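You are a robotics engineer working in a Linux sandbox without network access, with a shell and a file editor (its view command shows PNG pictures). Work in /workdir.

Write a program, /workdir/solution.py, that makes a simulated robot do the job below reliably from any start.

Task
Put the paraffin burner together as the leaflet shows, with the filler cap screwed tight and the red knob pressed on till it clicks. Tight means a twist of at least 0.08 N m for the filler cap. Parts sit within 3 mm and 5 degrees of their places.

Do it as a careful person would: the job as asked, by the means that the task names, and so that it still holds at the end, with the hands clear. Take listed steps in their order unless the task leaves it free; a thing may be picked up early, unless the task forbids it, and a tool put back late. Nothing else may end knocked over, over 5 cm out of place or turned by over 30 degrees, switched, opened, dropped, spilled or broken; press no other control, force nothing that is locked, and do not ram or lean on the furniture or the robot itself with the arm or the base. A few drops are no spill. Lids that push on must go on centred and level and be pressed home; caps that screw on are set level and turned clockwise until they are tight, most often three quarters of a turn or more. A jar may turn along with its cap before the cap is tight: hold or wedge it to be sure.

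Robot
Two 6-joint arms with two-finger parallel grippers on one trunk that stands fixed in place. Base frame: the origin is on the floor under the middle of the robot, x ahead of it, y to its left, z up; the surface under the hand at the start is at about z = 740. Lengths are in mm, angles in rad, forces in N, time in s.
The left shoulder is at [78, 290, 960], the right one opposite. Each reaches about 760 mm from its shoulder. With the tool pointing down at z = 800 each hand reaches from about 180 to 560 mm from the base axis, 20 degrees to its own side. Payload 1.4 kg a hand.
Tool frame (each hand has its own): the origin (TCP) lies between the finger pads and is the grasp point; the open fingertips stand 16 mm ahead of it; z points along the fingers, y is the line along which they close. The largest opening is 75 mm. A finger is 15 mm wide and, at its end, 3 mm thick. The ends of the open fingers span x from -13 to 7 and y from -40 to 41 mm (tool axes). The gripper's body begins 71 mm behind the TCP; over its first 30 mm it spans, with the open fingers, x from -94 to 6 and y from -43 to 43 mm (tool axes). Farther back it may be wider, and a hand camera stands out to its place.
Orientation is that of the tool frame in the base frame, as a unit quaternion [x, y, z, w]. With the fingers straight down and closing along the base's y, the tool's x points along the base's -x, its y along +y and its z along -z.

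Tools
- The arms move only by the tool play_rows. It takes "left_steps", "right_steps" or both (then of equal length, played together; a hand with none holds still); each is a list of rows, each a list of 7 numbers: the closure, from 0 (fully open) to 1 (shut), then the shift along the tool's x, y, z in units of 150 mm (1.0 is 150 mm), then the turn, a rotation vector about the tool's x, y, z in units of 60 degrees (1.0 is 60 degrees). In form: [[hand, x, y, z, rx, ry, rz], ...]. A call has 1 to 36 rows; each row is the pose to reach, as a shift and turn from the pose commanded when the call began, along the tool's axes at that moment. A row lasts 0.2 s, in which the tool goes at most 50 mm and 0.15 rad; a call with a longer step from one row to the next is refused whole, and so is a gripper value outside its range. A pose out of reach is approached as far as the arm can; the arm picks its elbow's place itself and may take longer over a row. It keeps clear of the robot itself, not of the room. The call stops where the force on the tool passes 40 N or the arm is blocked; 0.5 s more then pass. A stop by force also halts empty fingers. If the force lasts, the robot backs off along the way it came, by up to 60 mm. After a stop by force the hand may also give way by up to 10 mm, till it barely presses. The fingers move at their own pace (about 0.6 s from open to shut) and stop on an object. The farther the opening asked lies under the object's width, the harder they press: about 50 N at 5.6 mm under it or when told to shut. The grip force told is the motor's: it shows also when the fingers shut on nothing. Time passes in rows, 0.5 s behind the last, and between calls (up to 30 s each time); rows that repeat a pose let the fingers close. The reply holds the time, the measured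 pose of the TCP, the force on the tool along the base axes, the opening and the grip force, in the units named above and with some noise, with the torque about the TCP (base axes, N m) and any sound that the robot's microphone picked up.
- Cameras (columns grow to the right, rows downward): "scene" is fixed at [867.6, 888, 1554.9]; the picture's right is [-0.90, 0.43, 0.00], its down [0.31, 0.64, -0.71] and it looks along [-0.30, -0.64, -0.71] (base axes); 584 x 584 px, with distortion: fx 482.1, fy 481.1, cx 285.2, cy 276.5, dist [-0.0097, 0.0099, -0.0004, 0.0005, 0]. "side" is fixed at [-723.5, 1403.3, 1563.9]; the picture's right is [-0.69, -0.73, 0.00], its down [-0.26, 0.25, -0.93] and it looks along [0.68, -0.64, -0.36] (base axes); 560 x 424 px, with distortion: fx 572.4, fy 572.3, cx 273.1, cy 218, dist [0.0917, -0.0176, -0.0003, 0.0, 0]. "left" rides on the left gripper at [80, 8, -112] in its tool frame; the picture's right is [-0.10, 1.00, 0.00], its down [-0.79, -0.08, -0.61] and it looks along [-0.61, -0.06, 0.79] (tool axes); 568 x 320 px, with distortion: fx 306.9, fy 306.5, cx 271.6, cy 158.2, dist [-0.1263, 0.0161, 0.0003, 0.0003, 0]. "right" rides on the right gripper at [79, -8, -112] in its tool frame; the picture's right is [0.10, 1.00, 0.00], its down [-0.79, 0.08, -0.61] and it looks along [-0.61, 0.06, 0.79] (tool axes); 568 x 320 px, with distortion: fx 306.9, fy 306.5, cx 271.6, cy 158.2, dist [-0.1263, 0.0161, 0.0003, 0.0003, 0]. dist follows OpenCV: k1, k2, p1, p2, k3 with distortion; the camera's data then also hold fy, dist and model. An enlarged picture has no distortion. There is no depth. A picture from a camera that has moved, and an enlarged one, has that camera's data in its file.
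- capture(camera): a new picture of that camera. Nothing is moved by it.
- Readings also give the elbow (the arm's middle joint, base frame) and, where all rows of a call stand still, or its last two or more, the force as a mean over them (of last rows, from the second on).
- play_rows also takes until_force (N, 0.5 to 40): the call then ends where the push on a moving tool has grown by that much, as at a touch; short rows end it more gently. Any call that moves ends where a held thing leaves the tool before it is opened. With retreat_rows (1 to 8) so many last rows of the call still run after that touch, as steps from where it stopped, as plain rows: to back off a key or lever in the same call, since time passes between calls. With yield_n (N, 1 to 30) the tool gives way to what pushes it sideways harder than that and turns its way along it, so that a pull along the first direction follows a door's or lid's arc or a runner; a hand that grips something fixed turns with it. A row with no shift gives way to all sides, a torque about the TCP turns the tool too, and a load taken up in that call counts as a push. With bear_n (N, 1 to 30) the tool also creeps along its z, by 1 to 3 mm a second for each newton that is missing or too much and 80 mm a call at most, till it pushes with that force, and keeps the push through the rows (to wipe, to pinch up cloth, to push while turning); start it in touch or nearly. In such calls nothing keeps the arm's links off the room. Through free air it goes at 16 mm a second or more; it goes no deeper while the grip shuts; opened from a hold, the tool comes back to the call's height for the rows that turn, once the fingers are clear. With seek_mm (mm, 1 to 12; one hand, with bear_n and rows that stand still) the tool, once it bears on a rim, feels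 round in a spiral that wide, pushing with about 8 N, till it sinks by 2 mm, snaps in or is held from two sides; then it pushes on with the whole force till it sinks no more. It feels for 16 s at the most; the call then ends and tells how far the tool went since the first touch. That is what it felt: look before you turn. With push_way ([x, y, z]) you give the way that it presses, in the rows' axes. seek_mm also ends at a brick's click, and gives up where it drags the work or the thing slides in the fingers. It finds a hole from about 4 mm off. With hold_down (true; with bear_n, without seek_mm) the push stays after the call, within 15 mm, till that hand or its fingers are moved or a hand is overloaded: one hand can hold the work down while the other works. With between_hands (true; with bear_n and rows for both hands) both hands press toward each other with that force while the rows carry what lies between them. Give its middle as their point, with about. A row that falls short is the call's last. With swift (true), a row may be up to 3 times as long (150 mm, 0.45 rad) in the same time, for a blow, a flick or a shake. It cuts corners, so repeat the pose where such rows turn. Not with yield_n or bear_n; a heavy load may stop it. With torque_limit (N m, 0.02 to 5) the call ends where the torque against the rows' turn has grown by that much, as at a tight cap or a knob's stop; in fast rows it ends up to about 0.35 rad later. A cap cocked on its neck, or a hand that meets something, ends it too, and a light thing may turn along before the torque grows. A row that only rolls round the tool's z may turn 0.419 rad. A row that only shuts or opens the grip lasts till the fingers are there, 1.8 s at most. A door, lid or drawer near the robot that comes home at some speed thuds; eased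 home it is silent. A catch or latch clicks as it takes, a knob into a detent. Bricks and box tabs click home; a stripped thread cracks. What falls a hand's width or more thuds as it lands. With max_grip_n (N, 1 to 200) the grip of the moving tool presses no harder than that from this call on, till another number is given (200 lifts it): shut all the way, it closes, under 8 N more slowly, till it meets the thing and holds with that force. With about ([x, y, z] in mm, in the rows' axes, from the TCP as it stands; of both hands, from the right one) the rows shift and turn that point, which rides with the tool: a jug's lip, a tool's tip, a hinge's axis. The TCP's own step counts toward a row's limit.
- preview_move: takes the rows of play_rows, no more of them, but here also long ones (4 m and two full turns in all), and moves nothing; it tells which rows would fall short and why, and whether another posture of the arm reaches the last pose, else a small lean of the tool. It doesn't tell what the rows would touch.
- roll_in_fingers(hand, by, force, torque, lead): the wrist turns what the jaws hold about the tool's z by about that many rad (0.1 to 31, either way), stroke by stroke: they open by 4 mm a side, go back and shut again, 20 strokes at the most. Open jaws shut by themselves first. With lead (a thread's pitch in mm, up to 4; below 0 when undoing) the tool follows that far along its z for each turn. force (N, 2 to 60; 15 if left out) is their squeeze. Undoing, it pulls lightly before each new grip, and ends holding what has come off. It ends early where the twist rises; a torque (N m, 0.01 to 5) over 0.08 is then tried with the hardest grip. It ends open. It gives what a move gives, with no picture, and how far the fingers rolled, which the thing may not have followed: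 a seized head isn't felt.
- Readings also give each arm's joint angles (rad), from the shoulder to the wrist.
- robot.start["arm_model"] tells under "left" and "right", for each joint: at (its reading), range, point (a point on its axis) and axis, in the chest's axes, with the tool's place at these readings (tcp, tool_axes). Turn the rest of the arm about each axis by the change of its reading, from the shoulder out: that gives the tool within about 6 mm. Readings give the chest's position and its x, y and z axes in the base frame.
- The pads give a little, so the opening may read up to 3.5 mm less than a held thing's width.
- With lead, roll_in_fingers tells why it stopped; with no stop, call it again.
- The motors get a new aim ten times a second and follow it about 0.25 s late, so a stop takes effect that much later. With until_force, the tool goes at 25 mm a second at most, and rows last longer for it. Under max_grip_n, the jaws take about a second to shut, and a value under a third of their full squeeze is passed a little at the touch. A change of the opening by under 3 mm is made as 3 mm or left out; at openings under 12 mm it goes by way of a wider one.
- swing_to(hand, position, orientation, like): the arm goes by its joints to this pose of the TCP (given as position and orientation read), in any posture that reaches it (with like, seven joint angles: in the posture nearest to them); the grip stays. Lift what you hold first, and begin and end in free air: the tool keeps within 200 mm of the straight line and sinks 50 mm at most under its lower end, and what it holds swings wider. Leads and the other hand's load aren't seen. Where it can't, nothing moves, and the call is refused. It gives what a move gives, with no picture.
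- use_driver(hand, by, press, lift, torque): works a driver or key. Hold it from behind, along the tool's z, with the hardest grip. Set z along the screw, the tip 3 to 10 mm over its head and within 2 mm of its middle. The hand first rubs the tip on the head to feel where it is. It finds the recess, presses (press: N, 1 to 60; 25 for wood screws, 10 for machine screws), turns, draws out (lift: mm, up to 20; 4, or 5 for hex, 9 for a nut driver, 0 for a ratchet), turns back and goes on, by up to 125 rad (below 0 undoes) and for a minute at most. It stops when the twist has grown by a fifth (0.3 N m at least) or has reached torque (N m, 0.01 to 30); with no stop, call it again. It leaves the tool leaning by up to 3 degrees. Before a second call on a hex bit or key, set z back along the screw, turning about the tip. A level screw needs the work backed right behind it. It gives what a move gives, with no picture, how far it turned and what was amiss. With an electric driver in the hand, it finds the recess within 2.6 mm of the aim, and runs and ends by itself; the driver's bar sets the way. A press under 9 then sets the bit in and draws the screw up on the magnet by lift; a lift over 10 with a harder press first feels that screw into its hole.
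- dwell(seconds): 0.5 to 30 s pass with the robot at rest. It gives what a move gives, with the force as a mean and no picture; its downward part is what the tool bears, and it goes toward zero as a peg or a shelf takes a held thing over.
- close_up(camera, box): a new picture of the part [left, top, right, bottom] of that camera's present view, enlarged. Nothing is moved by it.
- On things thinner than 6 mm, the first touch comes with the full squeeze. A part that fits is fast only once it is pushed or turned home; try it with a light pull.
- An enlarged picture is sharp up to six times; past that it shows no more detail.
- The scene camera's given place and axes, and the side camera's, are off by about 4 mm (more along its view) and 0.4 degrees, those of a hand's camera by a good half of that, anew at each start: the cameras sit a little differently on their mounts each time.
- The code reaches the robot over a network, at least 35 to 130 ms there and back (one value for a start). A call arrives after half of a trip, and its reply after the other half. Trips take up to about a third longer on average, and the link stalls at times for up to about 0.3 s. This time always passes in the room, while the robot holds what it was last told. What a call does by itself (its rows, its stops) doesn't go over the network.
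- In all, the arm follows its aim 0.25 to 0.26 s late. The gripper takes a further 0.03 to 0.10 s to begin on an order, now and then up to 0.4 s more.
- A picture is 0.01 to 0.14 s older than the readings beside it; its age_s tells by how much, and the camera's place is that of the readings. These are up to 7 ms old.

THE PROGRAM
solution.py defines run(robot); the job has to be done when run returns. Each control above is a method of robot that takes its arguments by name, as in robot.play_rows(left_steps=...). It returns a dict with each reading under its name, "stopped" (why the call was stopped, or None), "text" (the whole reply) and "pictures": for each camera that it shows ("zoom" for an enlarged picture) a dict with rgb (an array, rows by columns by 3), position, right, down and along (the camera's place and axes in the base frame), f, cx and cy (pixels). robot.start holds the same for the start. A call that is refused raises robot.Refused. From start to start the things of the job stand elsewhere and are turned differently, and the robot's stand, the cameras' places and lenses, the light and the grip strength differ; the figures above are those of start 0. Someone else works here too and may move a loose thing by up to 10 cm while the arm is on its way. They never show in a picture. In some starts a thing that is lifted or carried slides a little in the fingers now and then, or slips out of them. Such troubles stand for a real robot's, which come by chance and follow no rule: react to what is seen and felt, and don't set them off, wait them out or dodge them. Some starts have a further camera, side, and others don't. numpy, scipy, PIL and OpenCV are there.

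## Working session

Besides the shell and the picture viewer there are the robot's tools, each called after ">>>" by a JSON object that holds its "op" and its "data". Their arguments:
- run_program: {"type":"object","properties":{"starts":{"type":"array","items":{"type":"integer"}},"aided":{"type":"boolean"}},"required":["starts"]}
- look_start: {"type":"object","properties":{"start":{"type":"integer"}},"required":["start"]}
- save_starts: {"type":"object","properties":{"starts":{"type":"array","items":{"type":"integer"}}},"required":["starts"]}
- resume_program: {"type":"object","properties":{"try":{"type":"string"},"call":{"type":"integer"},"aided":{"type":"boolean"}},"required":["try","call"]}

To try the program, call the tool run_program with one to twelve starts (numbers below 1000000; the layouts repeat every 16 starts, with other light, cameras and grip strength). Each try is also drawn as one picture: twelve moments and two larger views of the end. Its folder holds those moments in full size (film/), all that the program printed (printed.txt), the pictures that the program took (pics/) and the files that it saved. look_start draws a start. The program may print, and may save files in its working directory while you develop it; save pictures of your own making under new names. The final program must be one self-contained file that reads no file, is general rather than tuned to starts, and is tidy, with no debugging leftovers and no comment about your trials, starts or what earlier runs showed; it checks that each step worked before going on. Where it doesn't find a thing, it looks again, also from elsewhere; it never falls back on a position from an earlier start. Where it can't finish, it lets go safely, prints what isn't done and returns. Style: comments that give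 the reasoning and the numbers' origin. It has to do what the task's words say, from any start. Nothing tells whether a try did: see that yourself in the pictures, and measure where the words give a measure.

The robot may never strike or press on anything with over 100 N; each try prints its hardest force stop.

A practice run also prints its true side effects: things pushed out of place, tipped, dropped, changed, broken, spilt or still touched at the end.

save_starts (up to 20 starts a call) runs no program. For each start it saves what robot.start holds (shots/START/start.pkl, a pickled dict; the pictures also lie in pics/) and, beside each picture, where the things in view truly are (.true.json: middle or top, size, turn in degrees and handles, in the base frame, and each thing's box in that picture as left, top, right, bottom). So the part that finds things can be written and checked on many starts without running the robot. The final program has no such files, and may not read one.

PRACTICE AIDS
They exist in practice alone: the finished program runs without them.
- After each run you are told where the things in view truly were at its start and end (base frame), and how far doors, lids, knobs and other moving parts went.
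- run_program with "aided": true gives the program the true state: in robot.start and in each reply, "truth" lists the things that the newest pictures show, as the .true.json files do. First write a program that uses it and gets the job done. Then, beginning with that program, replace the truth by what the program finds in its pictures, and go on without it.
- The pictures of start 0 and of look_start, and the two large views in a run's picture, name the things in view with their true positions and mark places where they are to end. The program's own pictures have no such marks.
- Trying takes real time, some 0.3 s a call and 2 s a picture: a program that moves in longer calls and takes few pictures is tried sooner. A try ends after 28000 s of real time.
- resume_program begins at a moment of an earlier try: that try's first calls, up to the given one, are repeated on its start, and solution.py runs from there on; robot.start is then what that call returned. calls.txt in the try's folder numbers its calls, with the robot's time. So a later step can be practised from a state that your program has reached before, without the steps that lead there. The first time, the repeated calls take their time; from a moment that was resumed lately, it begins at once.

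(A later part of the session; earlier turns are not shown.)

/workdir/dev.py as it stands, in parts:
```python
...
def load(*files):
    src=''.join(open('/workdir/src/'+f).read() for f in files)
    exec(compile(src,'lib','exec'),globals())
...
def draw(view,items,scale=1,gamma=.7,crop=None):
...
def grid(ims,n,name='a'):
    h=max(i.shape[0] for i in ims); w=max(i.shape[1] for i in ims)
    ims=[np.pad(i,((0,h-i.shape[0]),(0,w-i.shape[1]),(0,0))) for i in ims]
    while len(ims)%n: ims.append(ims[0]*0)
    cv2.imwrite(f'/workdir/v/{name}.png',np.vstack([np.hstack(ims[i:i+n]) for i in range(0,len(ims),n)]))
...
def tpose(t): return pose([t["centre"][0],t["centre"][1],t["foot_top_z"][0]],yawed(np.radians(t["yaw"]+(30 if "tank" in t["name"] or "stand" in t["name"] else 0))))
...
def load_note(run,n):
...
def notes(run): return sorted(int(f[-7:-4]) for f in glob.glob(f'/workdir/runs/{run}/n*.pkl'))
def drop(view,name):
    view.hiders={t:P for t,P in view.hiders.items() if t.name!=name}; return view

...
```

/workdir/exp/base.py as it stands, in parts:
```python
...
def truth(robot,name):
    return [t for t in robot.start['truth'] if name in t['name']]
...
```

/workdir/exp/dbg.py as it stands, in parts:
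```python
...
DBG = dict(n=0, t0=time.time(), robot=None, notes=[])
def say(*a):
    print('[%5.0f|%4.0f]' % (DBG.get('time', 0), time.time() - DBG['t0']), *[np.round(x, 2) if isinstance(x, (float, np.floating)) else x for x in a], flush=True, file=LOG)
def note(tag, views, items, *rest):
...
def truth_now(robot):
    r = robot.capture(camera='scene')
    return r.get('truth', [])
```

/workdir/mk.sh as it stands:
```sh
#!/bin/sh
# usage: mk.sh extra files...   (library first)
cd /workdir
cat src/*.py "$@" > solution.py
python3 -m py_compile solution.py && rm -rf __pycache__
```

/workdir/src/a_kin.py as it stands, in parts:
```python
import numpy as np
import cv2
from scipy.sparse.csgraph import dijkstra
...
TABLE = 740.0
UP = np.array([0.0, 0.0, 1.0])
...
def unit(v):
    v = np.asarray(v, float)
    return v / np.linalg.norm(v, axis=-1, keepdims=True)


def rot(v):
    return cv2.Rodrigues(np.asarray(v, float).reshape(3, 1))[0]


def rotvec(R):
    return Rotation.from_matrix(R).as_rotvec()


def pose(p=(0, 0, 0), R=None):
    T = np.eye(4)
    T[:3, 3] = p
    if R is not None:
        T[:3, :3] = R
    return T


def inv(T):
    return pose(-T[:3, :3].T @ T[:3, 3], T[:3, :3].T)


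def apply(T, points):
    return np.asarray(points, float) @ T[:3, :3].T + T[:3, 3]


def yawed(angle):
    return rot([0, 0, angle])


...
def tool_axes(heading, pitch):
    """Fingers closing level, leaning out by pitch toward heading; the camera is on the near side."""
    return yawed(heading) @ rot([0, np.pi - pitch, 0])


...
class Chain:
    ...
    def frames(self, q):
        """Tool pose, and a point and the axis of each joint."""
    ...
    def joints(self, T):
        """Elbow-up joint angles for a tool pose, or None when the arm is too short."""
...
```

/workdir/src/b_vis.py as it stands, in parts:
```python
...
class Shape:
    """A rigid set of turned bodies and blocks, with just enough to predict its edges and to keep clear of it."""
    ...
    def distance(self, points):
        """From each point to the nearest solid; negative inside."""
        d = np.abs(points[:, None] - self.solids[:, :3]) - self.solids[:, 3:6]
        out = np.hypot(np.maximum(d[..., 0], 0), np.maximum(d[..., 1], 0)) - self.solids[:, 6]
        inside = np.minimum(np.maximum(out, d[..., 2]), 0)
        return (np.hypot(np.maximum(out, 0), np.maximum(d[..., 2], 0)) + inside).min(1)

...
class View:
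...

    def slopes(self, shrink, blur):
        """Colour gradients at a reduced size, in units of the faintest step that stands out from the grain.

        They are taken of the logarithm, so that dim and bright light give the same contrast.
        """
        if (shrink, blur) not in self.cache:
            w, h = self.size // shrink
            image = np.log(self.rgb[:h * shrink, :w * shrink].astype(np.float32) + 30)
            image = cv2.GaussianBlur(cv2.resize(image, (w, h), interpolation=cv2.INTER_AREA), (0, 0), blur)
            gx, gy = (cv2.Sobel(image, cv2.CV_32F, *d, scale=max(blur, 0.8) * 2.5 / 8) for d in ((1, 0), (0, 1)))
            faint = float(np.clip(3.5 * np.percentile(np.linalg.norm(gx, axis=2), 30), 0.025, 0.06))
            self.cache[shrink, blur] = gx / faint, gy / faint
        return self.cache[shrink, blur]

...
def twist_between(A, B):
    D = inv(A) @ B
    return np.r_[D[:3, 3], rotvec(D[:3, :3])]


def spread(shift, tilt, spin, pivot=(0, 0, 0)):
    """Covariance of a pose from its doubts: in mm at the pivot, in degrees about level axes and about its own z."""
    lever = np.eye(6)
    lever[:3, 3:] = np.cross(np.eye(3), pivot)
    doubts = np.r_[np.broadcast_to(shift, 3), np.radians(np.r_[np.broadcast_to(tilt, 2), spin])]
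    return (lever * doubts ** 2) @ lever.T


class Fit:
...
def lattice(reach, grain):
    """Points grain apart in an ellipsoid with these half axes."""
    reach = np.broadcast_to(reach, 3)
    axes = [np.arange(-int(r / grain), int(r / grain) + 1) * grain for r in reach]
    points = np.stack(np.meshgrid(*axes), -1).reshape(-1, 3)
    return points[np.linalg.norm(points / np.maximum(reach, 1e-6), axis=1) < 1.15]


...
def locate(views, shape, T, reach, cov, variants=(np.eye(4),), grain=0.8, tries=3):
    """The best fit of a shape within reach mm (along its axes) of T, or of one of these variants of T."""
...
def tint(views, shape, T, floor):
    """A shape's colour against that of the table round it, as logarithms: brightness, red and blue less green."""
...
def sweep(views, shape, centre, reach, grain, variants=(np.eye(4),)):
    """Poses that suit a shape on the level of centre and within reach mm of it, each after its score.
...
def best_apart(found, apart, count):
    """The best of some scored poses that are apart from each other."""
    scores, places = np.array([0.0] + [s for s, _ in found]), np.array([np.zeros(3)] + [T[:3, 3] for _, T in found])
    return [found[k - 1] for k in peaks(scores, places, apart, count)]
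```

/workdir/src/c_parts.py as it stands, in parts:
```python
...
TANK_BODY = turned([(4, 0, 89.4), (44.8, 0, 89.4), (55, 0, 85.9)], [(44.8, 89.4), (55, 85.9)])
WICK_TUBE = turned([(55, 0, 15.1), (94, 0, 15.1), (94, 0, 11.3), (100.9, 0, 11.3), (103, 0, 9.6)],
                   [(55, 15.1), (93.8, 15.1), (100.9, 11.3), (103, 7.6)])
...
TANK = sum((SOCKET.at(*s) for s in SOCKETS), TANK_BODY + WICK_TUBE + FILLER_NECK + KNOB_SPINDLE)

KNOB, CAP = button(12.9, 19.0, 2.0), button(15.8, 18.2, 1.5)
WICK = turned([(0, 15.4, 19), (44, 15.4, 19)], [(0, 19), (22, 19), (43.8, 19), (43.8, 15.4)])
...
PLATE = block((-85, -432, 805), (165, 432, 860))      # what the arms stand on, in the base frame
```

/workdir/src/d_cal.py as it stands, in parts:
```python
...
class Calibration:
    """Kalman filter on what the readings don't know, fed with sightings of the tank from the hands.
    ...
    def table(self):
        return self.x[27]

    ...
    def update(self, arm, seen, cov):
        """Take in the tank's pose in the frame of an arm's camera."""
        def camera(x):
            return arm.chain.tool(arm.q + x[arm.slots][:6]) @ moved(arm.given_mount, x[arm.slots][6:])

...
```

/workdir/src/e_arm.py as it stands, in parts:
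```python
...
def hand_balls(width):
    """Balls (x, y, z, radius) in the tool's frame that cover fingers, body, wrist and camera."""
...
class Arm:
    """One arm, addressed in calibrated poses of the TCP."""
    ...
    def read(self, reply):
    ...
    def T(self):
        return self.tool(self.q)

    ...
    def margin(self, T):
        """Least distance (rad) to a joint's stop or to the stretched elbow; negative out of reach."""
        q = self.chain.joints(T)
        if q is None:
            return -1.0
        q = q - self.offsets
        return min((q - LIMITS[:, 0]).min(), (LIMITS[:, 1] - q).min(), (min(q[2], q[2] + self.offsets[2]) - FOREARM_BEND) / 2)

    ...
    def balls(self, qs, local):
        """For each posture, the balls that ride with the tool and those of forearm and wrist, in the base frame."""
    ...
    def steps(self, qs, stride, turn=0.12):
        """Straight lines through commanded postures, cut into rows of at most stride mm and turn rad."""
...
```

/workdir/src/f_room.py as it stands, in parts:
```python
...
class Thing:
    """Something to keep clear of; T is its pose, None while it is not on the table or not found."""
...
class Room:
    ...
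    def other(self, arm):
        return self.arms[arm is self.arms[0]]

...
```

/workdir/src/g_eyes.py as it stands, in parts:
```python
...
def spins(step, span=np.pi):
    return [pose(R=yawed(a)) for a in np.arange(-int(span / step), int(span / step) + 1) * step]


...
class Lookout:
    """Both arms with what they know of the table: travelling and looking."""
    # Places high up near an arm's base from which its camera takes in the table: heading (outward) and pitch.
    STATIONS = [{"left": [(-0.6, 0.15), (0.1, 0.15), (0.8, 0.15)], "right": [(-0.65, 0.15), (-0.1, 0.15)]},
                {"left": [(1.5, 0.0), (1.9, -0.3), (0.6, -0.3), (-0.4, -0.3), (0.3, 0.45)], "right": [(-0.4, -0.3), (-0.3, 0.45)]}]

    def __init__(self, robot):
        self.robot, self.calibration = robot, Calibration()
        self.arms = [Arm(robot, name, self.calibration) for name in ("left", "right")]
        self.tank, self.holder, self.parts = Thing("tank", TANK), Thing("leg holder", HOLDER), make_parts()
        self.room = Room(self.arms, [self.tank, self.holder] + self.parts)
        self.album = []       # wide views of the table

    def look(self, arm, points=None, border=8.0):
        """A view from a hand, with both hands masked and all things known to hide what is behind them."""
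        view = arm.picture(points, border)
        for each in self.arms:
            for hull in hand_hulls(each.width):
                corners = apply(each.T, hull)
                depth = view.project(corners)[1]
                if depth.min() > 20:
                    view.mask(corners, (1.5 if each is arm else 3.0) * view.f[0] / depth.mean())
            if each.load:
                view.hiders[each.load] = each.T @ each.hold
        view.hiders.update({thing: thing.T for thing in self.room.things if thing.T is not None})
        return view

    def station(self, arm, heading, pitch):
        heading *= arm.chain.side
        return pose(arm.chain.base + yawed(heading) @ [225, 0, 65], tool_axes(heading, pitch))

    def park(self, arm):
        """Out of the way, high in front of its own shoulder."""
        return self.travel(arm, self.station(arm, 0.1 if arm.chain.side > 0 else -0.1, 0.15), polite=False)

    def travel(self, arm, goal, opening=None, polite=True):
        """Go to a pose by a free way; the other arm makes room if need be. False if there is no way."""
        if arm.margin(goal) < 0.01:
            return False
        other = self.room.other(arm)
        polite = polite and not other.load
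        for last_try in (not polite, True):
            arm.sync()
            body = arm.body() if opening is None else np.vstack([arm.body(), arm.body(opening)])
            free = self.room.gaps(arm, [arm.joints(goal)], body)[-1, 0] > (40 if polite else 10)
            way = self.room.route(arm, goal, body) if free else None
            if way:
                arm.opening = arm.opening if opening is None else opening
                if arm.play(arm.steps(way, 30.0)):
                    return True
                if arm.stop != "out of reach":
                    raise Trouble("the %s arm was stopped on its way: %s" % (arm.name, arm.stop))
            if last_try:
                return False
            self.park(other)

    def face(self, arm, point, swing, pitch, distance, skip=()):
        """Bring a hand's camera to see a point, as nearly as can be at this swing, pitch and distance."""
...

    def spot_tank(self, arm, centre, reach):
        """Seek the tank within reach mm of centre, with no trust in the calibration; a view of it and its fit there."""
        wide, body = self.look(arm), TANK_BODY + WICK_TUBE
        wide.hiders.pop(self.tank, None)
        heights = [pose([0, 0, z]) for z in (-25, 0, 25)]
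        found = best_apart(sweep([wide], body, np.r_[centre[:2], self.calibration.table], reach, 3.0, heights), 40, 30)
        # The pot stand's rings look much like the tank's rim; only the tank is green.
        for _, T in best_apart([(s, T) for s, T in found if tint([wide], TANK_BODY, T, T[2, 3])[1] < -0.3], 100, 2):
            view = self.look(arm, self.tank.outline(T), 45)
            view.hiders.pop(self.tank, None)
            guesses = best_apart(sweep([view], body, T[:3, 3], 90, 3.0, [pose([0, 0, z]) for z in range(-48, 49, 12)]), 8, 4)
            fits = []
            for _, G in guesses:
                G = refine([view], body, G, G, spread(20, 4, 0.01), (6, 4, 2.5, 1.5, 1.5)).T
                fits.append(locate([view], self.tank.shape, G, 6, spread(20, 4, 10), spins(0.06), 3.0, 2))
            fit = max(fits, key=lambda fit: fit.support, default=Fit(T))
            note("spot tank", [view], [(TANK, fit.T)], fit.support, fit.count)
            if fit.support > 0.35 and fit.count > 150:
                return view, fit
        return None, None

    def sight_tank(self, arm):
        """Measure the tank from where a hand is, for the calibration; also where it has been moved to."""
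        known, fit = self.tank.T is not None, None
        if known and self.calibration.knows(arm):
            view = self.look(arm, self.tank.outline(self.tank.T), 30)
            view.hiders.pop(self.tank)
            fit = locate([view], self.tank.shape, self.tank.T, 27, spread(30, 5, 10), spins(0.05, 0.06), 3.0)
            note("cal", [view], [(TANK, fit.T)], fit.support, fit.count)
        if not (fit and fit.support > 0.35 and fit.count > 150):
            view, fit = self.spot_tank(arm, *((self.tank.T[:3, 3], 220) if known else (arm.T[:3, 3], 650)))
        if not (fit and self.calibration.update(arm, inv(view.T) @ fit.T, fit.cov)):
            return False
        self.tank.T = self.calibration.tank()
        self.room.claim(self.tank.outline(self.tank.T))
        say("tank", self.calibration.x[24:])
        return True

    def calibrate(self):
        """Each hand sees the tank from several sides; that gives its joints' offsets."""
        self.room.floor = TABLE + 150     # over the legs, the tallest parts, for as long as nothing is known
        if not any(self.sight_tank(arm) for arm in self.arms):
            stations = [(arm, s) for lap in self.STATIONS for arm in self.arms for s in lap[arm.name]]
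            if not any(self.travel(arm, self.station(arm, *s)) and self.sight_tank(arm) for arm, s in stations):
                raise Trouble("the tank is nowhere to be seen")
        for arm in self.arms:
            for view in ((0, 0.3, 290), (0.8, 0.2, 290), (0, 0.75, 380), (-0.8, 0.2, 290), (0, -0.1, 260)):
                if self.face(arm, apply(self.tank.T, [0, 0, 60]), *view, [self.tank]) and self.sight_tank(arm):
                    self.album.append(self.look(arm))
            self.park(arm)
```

```bash
cd /workdir; python3 - <<'E'
p='src/c_parts.py'; s=open(p).read()
s=s.replace('''KNOB, CAP =''','''# For a first, rough search: what is round, with the soft edge at the foot.
TANK_ROUGH = TANK_BODY + WICK_TUBE + Shape(circles=(0, 0, 3, 89.4))

KNOB, CAP =''')
open(p,'w').write(s)
E
cat > /tmp/t.py <<'E'
exec(open('dev.py').read()); load('e_arm.py','f_room.py','g_eyes.py')
def rough(view,T):
    eye=view.T[:3,3]; ray=unit(T[:3,3]-eye); d=np.linalg.norm(T[:3,3]-eye)
    variants=[inv(T)@pose(T[:3,3]+ray*d*s,rot(w)@T[:3,:3]) for s in (-.1,0,.1) for w in lattice([.09,.09,0],.05)]
    G=locate([view],TANK_ROUGH,T,27,spread(20,4,.01),variants,3.0,4).T
    return locate([view],TANK,G,6,spread(20,4,10),spins(.06),3.0,3)
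for s in range(16,24):
    run=f'009_start{s}'; tr=pickle.load(open(f'runs/{run}/truth.pkl','rb'))
    tank=tpose([t for t in tr['start'] if 'tank' in t['name']][0])
    out=[]; t0=time.time()
    for n in notes(run):
        tag,V,items,rest=load_note(run,n)
        if tag!='spot tank': continue
        v=drop(V[0],'tank')
        found=best_apart(sweep([v],TANK_ROUGH,tank[:3,3],220,3.0,[pose([0,0,z]) for z in (-40,-20,0,20,40)]),40,30)
        c=best_apart([(sc,T) for sc,T in found if tint([v],TANK_BODY,T,T[2,3])[1]<-.3],100,2)
        f=rough(v,c[0][1]) if c else Fit(tank)
        out.append('%d: %.2f->%.2f/%d'%(n,rest[0],f.support,f.count))
    print(s,out,round(time.time()-t0))
E
python3 /tmp/t.py
```

```text
16 ['1: 0.16->0.47/481', '2: 0.51->0.51/670'] 4
17 ['1: 0.63->0.63/385', '7: 0.73->0.00/0'] 3
18 ['1: 0.62->0.62/701'] 2
19 ['1: 0.63->0.63/803', '7: 0.46->0.46/702'] 4
20 ['1: 0.58->0.58/705', '7: 0.57->0.08/639'] 4
21 ['1: 0.11->0.48/361', '2: 0.53->0.53/566', '8: 0.67->0.28/732'] 6
22 ['1: 0.48->0.48/528', '7: 0.09->0.08/758', '8: 0.14->0.10/731', '9: 0.20->0.10/708', '10: 0.12->0.08/710'] 10
23 ['1: 0.54->0.00/0', '7: 0.57->0.00/0'] 2
```

```bash
cd /workdir; python3 - <<'E'
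p='src/b_vis.py'; s=open(p).read()
s=s.replace('''    def slopes(self, shrink, blur):''','''    def green(self):
        """The same view with only what is green in it: green is about 1.6 times red on the tank, 0.9 on the table."""
        view, image = copy.copy(self), np.log(cv2.GaussianBlur(self.rgb, (0, 0), 1.0) + 10.0)
        view.rgb, view.cache = 200 * np.clip((image[..., 1] - image[..., 0] - 0.1) / 0.15, 0, 1)[..., None] * np.ones(3), {}
        return view

    def slopes(self, shrink, blur):''')
open(p,'w').write(s)
p='src/a_kin.py'; s=open(p).read()
s=s.replace("import numpy as np\nimport cv2","import copy\n\nimport cv2\nimport numpy as np")
open(p,'w').write(s)
E
cat > /tmp/t.py <<'E'
exec(open('dev.py').read()); load('e_arm.py','f_room.py','g_eyes.py')
def rough(view,T):
    eye=view.T[:3,3]; ray=unit(T[:3,3]-eye); d=np.linalg.norm(T[:3,3]-eye)
    variants=[inv(T)@pose(T[:3,3]+ray*d*s,rot(w)@T[:3,:3]) for s in (-.1,0,.1) for w in lattice([.09,.09,0],.05)]
    G=locate([view.green()],TANK_ROUGH,T,24,spread(20,4,.01),variants,3.0,4).T
    tilts=[pose([0,0,55])@pose(R=rot(w))@pose([0,0,-55]) for w in lattice([.05,.05,0],.05)]
    return G,locate([view],TANK,G,6,spread(20,4,10),[a@b for a in tilts for b in spins(.07)],3.0,4)
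ims=[]
for s in range(16,24):
    run=f'009_start{s}'; tr=pickle.load(open(f'runs/{run}/truth.pkl','rb'))
    tank=tpose([t for t in tr['start'] if 'tank' in t['name']][0])
    out=[]; t0=time.time()
    for n in notes(run):
        tag,V,items,rest=load_note(run,n)
        if tag!='spot tank': continue
        v=drop(V[0],'tank'); g=v.green()
        c=best_apart(sweep([g],TANK_ROUGH,tank[:3,3],220,3.0,[pose([0,0,z]) for z in (-40,-20,0,20,40)]),100,2)
        G,f=rough(v,c[0][1])
        out.append('%d: %.2f->%.2f/%d'%(n,rest[0],f.support,f.count))
        if f.support<.4: ims+=[draw(g,[(TANK_ROUGH,c[0][1]),(TANK_ROUGH,G,(0,255,255))],.8),draw(v,[(TANK,f.T)],.8)]
    print(s,out,round(time.time()-t0))
if ims: grid(ims,4)
E
python3 /tmp/t.py
```

```text
16 ['1: 0.16->0.47/480', '2: 0.51->0.51/669'] 6
17 ['1: 0.63->0.63/384', '7: 0.73->0.73/761'] 5
18 ['1: 0.62->0.62/700'] 3
19 ['1: 0.63->0.63/803', '7: 0.46->0.46/702'] 5
20 ['1: 0.58->0.58/705', '7: 0.57->0.57/808'] 6
21 ['1: 0.11->0.48/361', '2: 0.53->0.53/566', '8: 0.67->0.67/732'] 8
22 ['1: 0.48->0.61/577', '7: 0.09->0.56/621', '8: 0.14->0.56/599', '9: 0.20->0.56/719', '10: 0.12->0.53/627'] 13
23 ['1: 0.54->0.54/355', '7: 0.57->0.57/764'] 5
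```

```bash
cd /workdir; python3 - <<'E'
p='src/g_eyes.py'; s=open(p).read()
a=s.index("    def spot_tank("); b=s.index("    def sight_tank(")
s=s[:a]+'''    def spot_tank(self, arm, centre, reach):
        """Seek the tank within reach mm of centre, with no trust in the calibration; a view of it and its fit there.

        Its creases are faint and the pot stand's rings look much like them, so its green outline is sought first.
        """
        heights = [pose(z * UP) for z in (-40, -20, 0, 20, 40)]
        found = sweep([self.look(arm, bare=True).green()], TANK_ROUGH, np.r_[centre[:2], TABLE], reach, 3.0, heights)
        for _, T in best_apart(found, 120, 2):
            view = self.look(arm, apply(T, Thing("", TANK).corners), 25, bare=True)
            green, away = view.green(), T[:3, 3] - view.T[:3, 3]
            variants = [pose(s * away, rot(w)) for s in (-0.1, 0, 0.1) for w in lattice([0.09, 0.09, 0], 0.05)]
            T = locate([green], TANK_ROUGH, pose(T[:3, 3]), 24, spread(20, 4, 0.01), variants, 3.0, 4).T
            tilts = [pose(55 * UP, rot(w)) @ pose(-55 * UP) for w in lattice([0.05, 0.05, 0], 0.05)]
            fit = locate([view], self.tank.shape, T, 6, spread(20, 4, 10), [a @ b for a in tilts for b in spins(0.07)], 3.0, 4)
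            note("spot tank", [view], [(TANK, fit.T)], fit.support, fit.count)
            if fit.support > 0.35 and fit.count > 150:
                return view, fit
        return None, None

'''+s[b:]
s=s.replace("def look(self, arm, points=None, border=8.0):","def look(self, arm, points=None, border=8.0, bare=False):")
s=s.replace("        view.hiders.update({thing: thing.T for thing in self.room.things if thing.T is not None})","        view.hiders.update({thing: thing.T for thing in self.room.things if thing.T is not None and not bare})")
a=s.index("    # Places high up"); b=s.index("    def __init__(self, robot):\n        self.robot, self.calibration")
s=s[:a]+'''    # Where each hand looks for things, as heading (outward) and distance from its base; the later laps only if need be.
    LAPS = [{"left": [(-0.6, 400), (0.1, 400), (0.8, 400)], "right": [(-0.65, 400), (-0.1, 400)]},
            {"left": [(1.5, 420), (1.6, 230), (0.7, 230), (-0.2, 230)], "right": [(-0.5, 240), (-0.1, 600), (-0.6, 640)]},
            {"left": [(-0.6, 650), (0.0, 650), (0.6, 620), (2.1, 330)], "right": [(0.1, 300), (-1.0, 450)]}]

'''+s[b:]
a=s.index("    def station("); b=s.index("    def travel(")
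s=s[:a]+'''    def park(self, arm):
        """Out of the way, high in front of its own shoulder."""
        return self.travel(arm, pose(arm.chain.base + yawed(0.1) @ [235, 0, 65], tool_axes(0.1, 0.15)), polite=False)

'''+s[b:]
s=s.replace('''    def spot_tank(''','''    def face_table(self, arm, heading, distance):
        point = np.r_[arm.chain.base[:2] + distance * yawed(heading * arm.chain.side)[:2, 0], TABLE + 20]
        return self.face(arm, point, 0, 0.15, 450, self.room.things)

    def spot_tank(''')
s=s.replace('''            stations = [(arm, s) for lap in self.STATIONS for arm in self.arms for s in lap[arm.name]]
            if not any(self.travel(arm, self.station(arm, *s)) and self.sight_tank(arm) for arm, s in stations):''','''            places = [(arm, place) for lap in self.LAPS for arm in self.arms for place in lap[arm.name]]
            if not any(self.face_table(arm, *place) and self.sight_tank(arm) for arm, place in places):''')
s=s.replace('''        self.tank.T = self.calibration.tank()
''','''        self.tank.T = self.calibration.tank()
        DBG.setdefault('sightings', []).append((arm.name, arm.q, arm.given_mount, inv(view.T) @ fit.T, fit.cov))
''')
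open(p,'w').write(s)
E
cat > exp/e6.py <<'E'


def probe(job, robot):
    rng = np.random.default_rng(int(job.calibration.x[24] * 100)); out = []
    for k in range(260):
        arm = job.arms[k % 2]; other = job.arms[1 - k % 2]
        while True:
            h = rng.uniform(-1.6, 0.6) * arm.chain.side
            p = np.r_[arm.chain.base[:2] + rng.uniform(120, 560) * yawed(h)[:2, 0], rng.uniform(780, 1100)]
            T = pose(p, tool_axes(h + rng.normal(0, 0.6), rng.uniform(-0.4, 1.1)))
            if arm.margin(T) > 0.03 and np.linalg.norm(rotvec(arm.command[:3, :3].T @ T[:3, :3])) < 2: break
        rows = arm.steps([arm.joints(T)], 30.0)
        if len(rows) > 36: continue
        r = robot.preview_move(**{arm.name + '_steps': [[0] + (twist_between(arm.command, P) / np.repeat([150, np.pi / 3], 3)).tolist() for P in rows]})
        out.append((arm.name, rows, other.chain.joints(other.command), r['text']))
    return out


def run(robot):
    job = Lookout(robot)
    job.calibrate()
    say('cal', np.degrees(job.arms[0].offsets), np.degrees(job.arms[1].offsets), job.calibration.x[24:])
    for lap in job.LAPS[:2]:
        for arm in job.arms:
            for s in lap[arm.name]:
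                ok = job.face_table(arm, *s)
                say(arm.name, s, ok)
                if ok: job.album.append(job.look(arm))
            job.park(arm)
    for view in job.album:
        view.T = view.arm.camera(view.q)
        note('album', [view], [(TANK, job.tank.T)])
    rec = dict(truth=truth_now(robot), start=robot.start['truth'], x=job.calibration.x, sightings=DBG['sightings'], mounts=[a.given_mount for a in job.arms])
    pickle.dump(rec, open('truth.pkl', 'wb'))
    if rec['start'][0]['centre'][0] > 540:
        pickle.dump(probe(job, robot), open('probe.pkl', 'wb'))
E
./mk.sh exp/dbg.py exp/e6.py
```

```text
(no output)
```

>>> {"op": "run_program", "data": {"starts": [16,19,22,24,25,26,27,28], "aided": true}}

```text
start 16: the program ran to its end; ended at 181 s after 73 calls; force stops 0; side effects: none; picture: runs/010_start16/film.png
truly, at the start (base frame, mm): paraffin burner tank middle [502.0, 241.0, 791.0], turned -175.0 degrees; burner wick middle [573.0, 100.0, 762.0], turned 11.0 degrees; burner collar middle [400.0, -119.0, 758.0], turned 132.0 degrees; narrow flame tube middle [581.0, -155.0, 773.0], turned 54.0 degrees; wide flame tube middle [326.0, 272.0, 780.0], turned 156.0 degrees; burner jacket middle [669.0, -188.0, 780.0], turned 52.0 degrees; flame spreader middle [482.0, -100.0, 754.0], turned 180.0 degrees; burner leg middle [346.0, -232.0, 819.0], turned -83.0 degrees; burner leg middle [352.0, -281.0, 819.0], turned -83.0 degrees; burner leg middle [358.0, -331.0, 819.0], turned -83.0 degrees; pot stand middle [608.0, 524.0, 753.0], turned 64.0 degrees; filler cap middle [439.0, 0.0, 749.0], turned -118.0 degrees; wick knob middle [341.0, 196.0, 749.0], turned -36.0 degrees; leg holder middle [352.0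, -281.0, 756.0], turned -83.0 degrees
truly, at the end (base frame, mm): paraffin burner tank middle [502.0, 241.0, 791.0], turned -175.0 degrees; burner wick middle [573.0, 100.0, 762.0], turned 11.0 degrees; burner collar middle [400.0, -119.0, 758.0], turned 132.0 degrees; narrow flame tube middle [581.0, -155.0, 773.0], turned 54.0 degrees; wide flame tube middle [326.0, 272.0, 780.0], turned 156.0 degrees; burner jacket middle [669.0, -188.0, 780.0], turned 52.0 degrees; flame spreader middle [482.0, -100.0, 754.0], turned 180.0 degrees; burner leg middle [346.0, -232.0, 819.0], turned -83.0 degrees; burner leg middle [352.0, -281.0, 819.0], turned -83.0 degrees; burner leg middle [358.0, -331.0, 819.0], turned -83.0 degrees; pot stand middle [608.0, 524.0, 753.0], turned 64.0 degrees; filler cap middle [439.0, 0.0, 749.0], turned -118.0 degrees; wick knob middle [341.0, 196.0, 749.0], turned -36.0 degrees; leg holder middle [352.0, -281.0, 756.0], turned -83.0 degrees

start 19: the program crashed; ended at 100 s after 47 calls; force stops 0; side effects: none; picture: runs/010_start19/film.png
truly, at the start (base frame, mm): paraffin burner tank middle [303.0, 526.0, 791.0], turned 34.0 degrees; burner wick middle [594.0, 398.0, 762.0], turned 129.0 degrees; burner collar middle [196.0, 275.0, 758.0], turned -118.0 degrees; narrow flame tube middle [752.0, 389.0, 773.0], turned 50.0 degrees; wide flame tube middle [7.0, 533.0, 780.0], turned -4.0 degrees; burner jacket middle [477.0, 395.0, 780.0], turned 11.0 degrees; flame spreader middle [395.0, 37.0, 754.0], turned -87.0 degrees; burner leg middle [549.0, 200.0, 819.0], turned -51.0 degrees; burner leg middle [581.0, 162.0, 819.0], turned -51.0 degrees; burner leg middle [613.0, 123.0, 819.0], turned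 -51.0 degrees; pot stand middle [102.0, 791.0, 753.0], turned 10.0 degrees; filler cap middle [87.0, 459.0, 749.0], turned -98.0 degrees; wick knob middle [243.0, 380.0, 749.0], turned 20.0 degrees; leg holder middle [581.0, 162.0, 756.0], turned -51.0 degrees; burner leaflet middle [540.0, 669.0, 873.0], turned -41.0 degrees
truly, at the end (base frame, mm): paraffin burner tank middle [303.0, 526.0, 791.0], turned 34.0 degrees; burner wick middle [594.0, 398.0, 762.0], turned 129.0 degrees; burner collar middle [196.0, 275.0, 758.0], turned -118.0 degrees; narrow flame tube middle [752.0, 389.0, 773.0], turned 50.0 degrees; wide flame tube middle [7.0, 533.0, 780.0], turned -4.0 degrees; burner jacket middle [477.0, 395.0, 780.0], turned 11.0 degrees; flame spreader middle [395.0, 37.0, 754.0], turned -87.0 degrees; burner leg middle [549.0, 200.0, 819.0], turned -51.0 degrees; burner leg middle [581.0, 162.0, 819.0], turned -51.0 degrees; burner leg middle [613.0, 123.0, 819.0], turned -51.0 degrees; pot stand middle [102.0, 791.0, 753.0], turned 10.0 degrees; filler cap middle [87.0, 459.0, 749.0], turned -98.0 degrees; wick knob middle [243.0, 380.0, 749.0], turned 20.0 degrees; leg holder middle [581.0, 162.0, 756.0], turned -51.0 degrees
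Traceback (most recent call last):
  File "solution.py", line 1177, in run
    job.calibrate()
    ~~~~~~~~~~~~~^^
  File "solution.py", line 1105, in calibrate
    if self.face(arm, apply(self.tank.T, [0, 0, 60]), *view, [self.tank]) and self.sight_tank(arm):
       ~~~~~~~~~^^^^^^^^^^^^^^^^^^^^^^^^^^^^^^^^^^^^^^^^^^^^^^^^^^^^^^^^^
  File "solution.py", line 1049, in face
    if self.travel(arm, T, None if arm.load else OPEN, polite=False):
       ~~~~~~~~~~~^^^^^^^^^^^^^^^^^^^^^^^^^^^^^^^^^^^^^^^^^^^^^^^^^^
  File "solution.py", line 1023, in travel
    arm.sync()
    ~~~~~~~~^^
  File "solution.py", line 769, in sync
    self.read(self.robot.swing_to(hand=self.name, position=T[:3, 3].tolist(), like=np.insert(self.q, 2, 0).tolist(),
              ~~~~~~~~~~~~~~~~~~~^^^^^^^^^^^^^^^^^^^^^^^^^^^^^^^^^^^^^^^^^^^^^^^^^^^^^^^^^^^^^^^^^^^^^^^^^^^^^^^^^^^
Refused: it found no way there; nothing moved

start 22: the program ran to its end; ended at 186 s after 337 calls; force stops 0; side effects: none; picture: runs/010_start22/film.png
truly, at the start (base frame, mm): paraffin burner tank middle [570.0, 270.0, 791.0], turned -90.0 degrees; burner wick middle [541.0, 95.0, 762.0], turned 83.0 degrees; burner collar middle [372.0, 53.0, 758.0], turned 122.0 degrees; narrow flame tube middle [503.0, -161.0, 773.0], turned 116.0 degrees; wide flame tube middle [404.0, 325.0, 780.0], turned 32.0 degrees; burner jacket middle [399.0, 166.0, 780.0], turned -163.0 degrees; flame spreader middle [483.0, -87.0, 754.0], turned -118.0 degrees; burner leg middle [607.0, -72.0, 819.0], turned -70.0 degrees; burner leg middle [624.0, -119.0, 819.0], turned -70.0 degrees; burner leg middle [642.0, -166.0, 819.0], turned -70.0 degrees; pot stand middle [526.0, 622.0, 753.0], turned 30.0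 degrees; filler cap middle [341.0, 451.0, 749.0], turned 144.0 degrees; wick knob middle [539.0, 428.0, 749.0], turned 114.0 degrees; leg holder middle [624.0, -119.0, 756.0], turned -70.0 degrees
truly, at the end (base frame, mm): paraffin burner tank middle [570.0, 270.0, 791.0], turned -90.0 degrees; burner wick middle [541.0, 95.0, 762.0], turned 83.0 degrees; burner collar middle [372.0, 53.0, 758.0], turned 122.0 degrees; narrow flame tube middle [503.0, -161.0, 773.0], turned 116.0 degrees; wide flame tube middle [404.0, 325.0, 780.0], turned 32.0 degrees; burner jacket middle [399.0, 166.0, 780.0], turned -163.0 degrees; flame spreader middle [483.0, -87.0, 754.0], turned -118.0 degrees; burner leg middle [607.0, -72.0, 819.0], turned -70.0 degrees; burner leg middle [624.0, -119.0, 819.0], turned -70.0 degrees; burner leg middle [642.0, -166.0, 819.0], turned -70.0 degrees; pot stand middle [526.0, 622.0, 753.0], turned 30.0 degrees; filler cap middle [341.0, 451.0, 749.0], turned 144.0 degrees; wick knob middle [539.0, 428.0, 749.0], turned 114.0 degrees; leg holder middle [624.0, -119.0, 756.0], turned -70.0 degrees

start 24: the program ran to its end; ended at 206 s after 77 calls; force stops 0; side effects: none; picture: runs/010_start24/film.png
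truly, at the start (base frame, mm): paraffin burner tank middle [531.0, 112.0, 791.0], turned -83.0 degrees; burner wick middle [607.0, -133.0, 762.0], turned 73.0 degrees; burner collar middle [715.0, -237.0, 758.0], turned 39.0 degrees; narrow flame tube middle [611.0, -300.0, 773.0], turned 30.0 degrees; wide flame tube middle [370.0, 276.0, 780.0], turned -160.0 degrees; burner jacket middle [483.0, -71.0, 780.0], turned -108.0 degrees; flame spreader middle [257.0, -188.0, 754.0], turned 50.0 degrees; burner leg middle [473.0, -205.0, 819.0], turned -102.0 degrees; burner leg middle [462.0, -254.0, 819.0], turned -102.0 degrees; burner leg middle [452.0, -303.0, 819.0], turned -102.0 degrees; pot stand middle [548.0, 536.0, 753.0], turned 68.0 degrees; filler cap middle [367.0, 38.0, 749.0], turned 11.0 degrees; wick knob middle [377.0, 344.0, 749.0], turned 46.0 degrees; leg holder middle [462.0, -254.0, 756.0], turned -102.0 degrees
truly, at the end (base frame, mm): paraffin burner tank middle [531.0, 112.0, 791.0], turned -83.0 degrees; burner wick middle [607.0, -133.0, 762.0], turned 73.0 degrees; burner collar middle [715.0, -237.0, 758.0], turned 39.0 degrees; narrow flame tube middle [611.0, -300.0, 773.0], turned 30.0 degrees; wide flame tube middle [370.0, 276.0, 780.0], turned -160.0 degrees; burner jacket middle [483.0, -71.0, 780.0], turned -108.0 degrees; flame spreader middle [257.0, -188.0, 754.0], turned 50.0 degrees; burner leg middle [473.0, -205.0, 819.0], turned -102.0 degrees; burner leg middle [462.0, -254.0, 819.0], turned -102.0 degrees; burner leg middle [452.0, -303.0, 819.0], turned -102.0 degrees; pot stand middle [548.0, 536.0, 753.0], turned 68.0 degrees; filler cap middle [367.0, 38.0, 749.0], turned 11.0 degrees; wick knob middle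 [377.0, 344.0, 749.0], turned 46.0 degrees; leg holder middle [462.0, -254.0, 756.0], turned -102.0 degrees

start 25: the program ran to its end; ended at 213 s after 327 calls; force stops 0; side effects: none; picture: runs/010_start25/film.png
truly, at the start (base frame, mm): paraffin burner tank middle [568.0, 281.0, 791.0], turned -95.0 degrees; burner wick middle [331.0, 119.0, 762.0], turned -77.0 degrees; burner collar middle [763.0, -175.0, 758.0], turned -142.0 degrees; narrow flame tube middle [459.0, 139.0, 773.0], turned -6.0 degrees; wide flame tube middle [517.0, 474.0, 780.0], turned -17.0 degrees; burner jacket middle [688.0, -79.0, 780.0], turned 3.0 degrees; flame spreader middle [534.0, 128.0, 754.0], turned -112.0 degrees; burner leg middle [455.0, -96.0, 819.0], turned -72.0 degrees; burner leg middle [470.0, -144.0, 819.0], turned -72.0 degrees; burner leg middle [485.0, -192.0, 819.0], turned -72.0 degrees; pot stand middle [404.0, 695.0, 753.0], turned -50.0 degrees; filler cap middle [420.0, 335.0, 749.0], turned 37.0 degrees; wick knob middle [412.0, 209.0, 749.0], turned 137.0 degrees; leg holder middle [470.0, -144.0, 756.0], turned -72.0 degrees
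truly, at the end (base frame, mm): paraffin burner tank middle [568.0, 281.0, 791.0], turned -95.0 degrees; burner wick middle [331.0, 119.0, 762.0], turned -77.0 degrees; burner collar middle [763.0, -175.0, 758.0], turned -142.0 degrees; narrow flame tube middle [459.0, 139.0, 773.0], turned -6.0 degrees; wide flame tube middle [517.0, 474.0, 780.0], turned -17.0 degrees; burner jacket middle [688.0, -79.0, 780.0], turned 3.0 degrees; flame spreader middle [534.0, 128.0, 754.0], turned -112.0 degrees; burner leg middle [455.0, -96.0, 819.0], turned -72.0 degrees; burner leg middle [470.0, -144.0, 819.0], turned -72.0 degrees; burner leg middle [485.0, -192.0, 819.0], turned -72.0 degrees; pot stand middle [404.0, 695.0, 753.0], turned -50.0 degrees; filler cap middle [420.0, 335.0, 749.0], turned 37.0 degrees; wick knob middle [412.0, 209.0, 749.0], turned 137.0 degrees; leg holder middle [470.0, -144.0, 756.0], turned -72.0 degrees

start 26: the program ran to its end; ended at 185 s after 72 calls; force stops 0; side effects: none; picture: runs/010_start26/film.png
truly, at the start (base frame, mm): paraffin burner tank middle [495.0, 324.0, 791.0], turned -98.0 degrees; burner wick middle [397.0, 161.0, 762.0], turned 64.0 degrees; burner collar middle [330.0, 45.0, 758.0], turned -58.0 degrees; narrow flame tube middle [515.0, 86.0, 773.0], turned -37.0 degrees; wide flame tube middle [327.0, 256.0, 780.0], turned 134.0 degrees; burner jacket middle [669.0, -141.0, 780.0], turned 135.0 degrees; flame spreader middle [631.0, -268.0, 754.0], turned 67.0 degrees; burner leg middle [461.0, -112.0, 819.0], turned -61.0 degrees; burner leg middle [485.0, -156.0, 819.0], turned -61.0 degrees; burner leg middle [509.0, -200.0, 819.0], turned -61.0 degrees; pot stand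 middle [354.0, 586.0, 753.0], turned -154.0 degrees; filler cap middle [547.0, 164.0, 749.0], turned 2.0 degrees; wick knob middle [519.0, 490.0, 749.0], turned -134.0 degrees; leg holder middle [485.0, -156.0, 756.0], turned -61.0 degrees
truly, at the end (base frame, mm): paraffin burner tank middle [495.0, 324.0, 791.0], turned -98.0 degrees; burner wick middle [397.0, 161.0, 762.0], turned 64.0 degrees; burner collar middle [330.0, 45.0, 758.0], turned -58.0 degrees; narrow flame tube middle [515.0, 86.0, 773.0], turned -37.0 degrees; wide flame tube middle [327.0, 256.0, 780.0], turned 134.0 degrees; burner jacket middle [669.0, -141.0, 780.0], turned 135.0 degrees; flame spreader middle [631.0, -268.0, 754.0], turned 67.0 degrees; burner leg middle [461.0, -112.0, 819.0], turned -61.0 degrees; burner leg middle [485.0, -156.0, 819.0], turned -61.0 degrees; burner leg middle [509.0, -200.0, 819.0], turned -61.0 degrees; pot stand middle [354.0, 586.0, 753.0], turned -154.0 degrees; filler cap middle [547.0, 164.0, 749.0], turned 2.0 degrees; wick knob middle [519.0, 490.0, 749.0], turned -134.0 degrees; leg holder middle [485.0, -156.0, 756.0], turned -61.0 degrees

start 27: the program ran to its end; ended at 223 s after 80 calls; force stops 0; side effects: none; picture: runs/010_start27/film.png
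truly, at the start (base frame, mm): paraffin burner tank middle [525.0, 197.0, 791.0], turned 113.0 degrees; burner wick middle [603.0, -13.0, 762.0], turned -132.0 degrees; burner collar middle [248.0, 289.0, 758.0], turned -56.0 degrees; narrow flame tube middle [527.0, -229.0, 773.0], turned -132.0 degrees; wide flame tube middle [644.0, 530.0, 780.0], turned -61.0 degrees; burner jacket middle [554.0, -157.0, 780.0], turned -85.0 degrees; flame spreader middle [363.0, -83.0, 754.0], turned 19.0 degrees; burner leg middle [457.0, -49.0, 819.0], turned -91.0 degrees; burner leg middle [456.0, -99.0, 819.0], turned -91.0 degrees; burner leg middle [455.0, -149.0, 819.0], turned -91.0 degrees; pot stand middle [367.0, 573.0, 753.0], turned 162.0 degrees; filler cap middle [533.0, 356.0, 749.0], turned -96.0 degrees; wick knob middle [354.0, 260.0, 749.0], turned 100.0 degrees
truly, at the end (base frame, mm): paraffin burner tank middle [525.0, 197.0, 791.0], turned 113.0 degrees; burner wick middle [603.0, -13.0, 762.0], turned -132.0 degrees; burner collar middle [248.0, 289.0, 758.0], turned -56.0 degrees; narrow flame tube middle [527.0, -229.0, 773.0], turned -132.0 degrees; wide flame tube middle [644.0, 530.0, 780.0], turned -61.0 degrees; burner jacket middle [554.0, -157.0, 780.0], turned -85.0 degrees; flame spreader middle [363.0, -83.0, 754.0], turned 19.0 degrees; burner leg middle [457.0, -49.0, 819.0], turned -91.0 degrees; burner leg middle [456.0, -99.0, 819.0], turned -91.0 degrees; burner leg middle [455.0, -149.0, 819.0], turned -91.0 degrees; pot stand middle [367.0, 573.0, 753.0], turned 162.0 degrees; filler cap middle [533.0, 356.0, 749.0], turned -96.0 degrees; wick knob middle [354.0, 260.0, 749.0], turned 100.0 degrees; leg holder middle [456.0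, -99.0, 756.0], turned -91.0 degrees

start 28: the program ran to its end; ended at 211 s after 333 calls; force stops 0; side effects: none; picture: runs/010_start28/film.png
truly, at the start (base frame, mm): paraffin burner tank middle [551.0, 160.0, 791.0], turned -88.0 degrees; burner wick middle [549.0, -336.0, 762.0], turned 97.0 degrees; burner collar middle [490.0, -66.0, 758.0], turned 60.0 degrees; narrow flame tube middle [577.0, -223.0, 773.0], turned 113.0 degrees; wide flame tube middle [687.0, 358.0, 780.0], turned -87.0 degrees; burner jacket middle [615.0, -78.0, 780.0], turned 51.0 degrees; flame spreader middle [460.0, 25.0, 754.0], turned 156.0 degrees; burner leg middle [452.0, -171.0, 819.0], turned -64.0 degrees; burner leg middle [474.0, -216.0, 819.0], turned -64.0 degrees; burner leg middle [496.0, -261.0, 819.0], turned -64.0 degrees; pot stand middle [563.0, 612.0, 753.0], turned 158.0 degrees; filler cap middle [431.0, 416.0, 749.0], turned 40.0 degrees; wick knob middle [377.0, 183.0, 749.0], turned -173.0 degrees; leg holder middle [474.0, -216.0, 756.0], turned -64.0 degrees
truly, at the end (base frame, mm): paraffin burner tank middle [551.0, 160.0, 791.0], turned -88.0 degrees; burner wick middle [549.0, -336.0, 762.0], turned 97.0 degrees; burner collar middle [490.0, -66.0, 758.0], turned 60.0 degrees; narrow flame tube middle [577.0, -223.0, 773.0], turned 113.0 degrees; wide flame tube middle [687.0, 358.0, 780.0], turned -87.0 degrees; burner jacket middle [615.0, -78.0, 780.0], turned 51.0 degrees; flame spreader middle [460.0, 25.0, 754.0], turned 156.0 degrees; burner leg middle [452.0, -171.0, 819.0], turned -64.0 degrees; burner leg middle [474.0, -216.0, 819.0], turned -64.0 degrees; burner leg middle [496.0, -261.0,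 819.0], turned -64.0 degrees; pot stand middle [563.0, 612.0, 753.0], turned 158.0 degrees; filler cap middle [431.0, 416.0, 749.0], turned 40.0 degrees; wick knob middle [377.0, 183.0, 749.0], turned -173.0 degrees; leg holder middle [474.0, -216.0, 756.0], turned -64.0 degrees
```

```bash
cd /workdir; tail -4 runs/010_start19/log.txt | cut -c1-220; grep -h -c False runs/010_*/log.txt | xargs; grep -h "REPLY" runs/010_*/log.txt | sed 's/.*row [0-9]*: //; s/; short.*//' | sort | uniq -c; python3 - <<'E'
import pickle,re,collections
C=collections.Counter()
for s in (22,25,28):
    P=pickle.load(open(f'runs/010_start{s}/probe.pkl','rb'))
    for n,rows,qo,t in P: C[re.sub(r'[-\d.]+','N',t)[:230]]+=1
for k,v in C.most_common(7): print(v,k)
E
```

```text
[   94| 101] #9 cal 0.52 705
[   94| 101] tank [286.55 528.89   1.13 742.81]
[   98| 104]   REPLY right ['right hand out of reach, approached as far as the arm can: row 11 (row 11: the arm would meet the other arm; short by 4.0 mm and 0.0 rad)']
[  100| 107]   REPLY right ['right hand out of reach, approached as far as the arm can: row 2 (row 2: the arm would meet the other arm; short by 9.0 mm and 0.0 rad)']
0 0 0 0 0 0 0 0
      4 the arm would meet the other arm
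      7 the arm would meet the robot's body
632 every row is in reach
15 right hand would fall short: row N (row N: the arm would meet the robot's body; short by N mm and N rad; no clear posture reaches the last pose from here; it does with the tool turned by [N, N, N] rad about the base axes)
11 left hand would fall short: row N, N (row N: the arm would meet the robot's body; short by N mm and N rad; no clear posture reaches the last pose from here; it does with the tool turned by [N, N, N] rad about the base axes)
11 right hand would fall short: row N, N, N (row N: the arm would meet the robot's body; short by N mm and N rad; no clear posture reaches the last pose from here)
10 right hand would fall short: row N, N, N, N (row N: the arm would meet the robot's body; short by N mm and N rad; no clear posture reaches the last pose from here)
9 left hand would fall short: row N (row N: the arm would meet the robot's body; short by N mm and N rad; no clear posture reaches the last pose from here; it does with the tool turned by [N, N, N] rad about the base axes)
9 left hand would fall short: row N, N, N (row N: the arm would meet the robot's body; short by N mm and N rad; no clear posture reaches the last pose from here)
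```

```bash
cd /workdir; cat > /tmp/t.py <<'E'
exec(open('dev.py').read()); load('e_arm.py','f_room.py')
import re
class R: pass
r=R(); r.start=pickle.load(open('shots/0/start.pkl','rb')); cal=Calibration(); arms={n:Arm(r,n,cal) for n in ('left','right')}
def seg(P,a,b):
    t=np.clip((P-a)@(b-a)/((b-a)@(b-a)),0,1); return np.linalg.norm(P-a-t[:,None]*(b-a),axis=1)
HB=hand_balls(75)
def feats(arm,T,qo):
    other=arms['right' if arm.name=='left' else 'left']; other.q=qo
    q=arm.chain.joints(T); B=arm.balls([q],HB)[0]; H=B[:-5]; pts=arm.chain.frames(q)[1]
    bulk=other.bulk(); po=other.chain.frames(qo)[1]
    return [(seg(H[:,:3],pts[1],pts[2])-H[:,3]).min(), (seg(H[:,:3],pts[0]-[0,0,100],pts[0])-H[:,3]).min(), (PLATE.distance(B[:,:3])-B[:,3]).min(),
      (seg(B[:,:3],np.array([0,0,860]),np.array([0,0,1500]))-B[:,3]).min(), ((cdist(B[:,:3],bulk[:,:3])-bulk[:,3]).min(1)-B[:,3]).min(), (seg(B[:,:3],po[1],po[2])-B[:,3]).min(), (seg(H[:,:3],pts[2],pts[3])-H[:,3]).min()]
ok=[];bad=[]
for s in (22,25,28):
    for n,rows,qo,t in pickle.load(open(f'runs/010_start{s}/probe.pkl','rb')):
        m=re.search(r'\(row (\d+): ([^;]*)',t); first=int(re.search(r'row (\d+)',t).group(1)) if m else len(rows)+1
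        for T in rows[max(0,first-5):first-1]:
            if arms[n].chain.joints(T) is not None: ok.append(feats(arms[n],T,qo))
        if m and arms[n].chain.joints(rows[first-1]) is not None: bad.append((m.group(2)[-12:],feats(arms[n],rows[first-1],qo)))
ok=np.array(ok); print('upper base plate pole other other-upper forearm'); print('ok min',ok.min(0)); print(np.percentile(ok,.5,axis=0))
th=ok.min(0)
import collections; G=collections.defaultdict(list)
for why,f in bad:
    k=int(np.argmin((np.array(f)-th)[:6])); G[why,k].append(round(f[k]))
for k,v in G.items(): print(k,sorted(v))
E
python3 /tmp/t.py
```

```text
upper base plate pole other other-upper forearm
ok min [29.42 40.25 -8.26 -8.77  9.01 35.83 33.26]
[36.52 56.25  0.81 12.38 38.13 93.63 33.52]
("robot's body", 0) [14, 19, 20, 20, 21, 22, 22, 23, 23, 23, 24, 24, 24, 24, 25, 25, 26, 26, 26, 27, 28, 28, 28, 28, 29, 29, 29, 30, 31, 31, 31, 31, 32, 32, 34, 34, 35, 35, 35, 35, 35, 35, 36, 36, 37, 37, 39, 40, 40, 40, 42, 42, 45]
("robot's body", 2) [-19, -19, -19, -19, -19, -19, -19, -19, -19, -19, -16, -14, -12, -11, -3, -2, -1, -1, -1, -1, -1, -1, -1, -1, -1, -1, -1, -1, -1, -1, -1, -1, -1, -1, -1, -1, -1, -1, -1, -1, -1, -1, -1, -1, -1, -1, -1, -1, -1, -1, -1, -1, -1, -1, -1, -1, -1, -1, -1, -1, -1, -1, -1, -1, -1, -1, -1, -1, -1, -1, -1, -1, -1, -1, -1, -1, -1, -1, -1, -1, -1, -1, 0, 5, 7, 11]
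('he other arm', 5) [14]
("robot's body", 1) [29, 33, 43, 56]
("robot's body", 5) [42]
('he other arm', 4) [5]
("robot's body", 3) [-28, 1]
```

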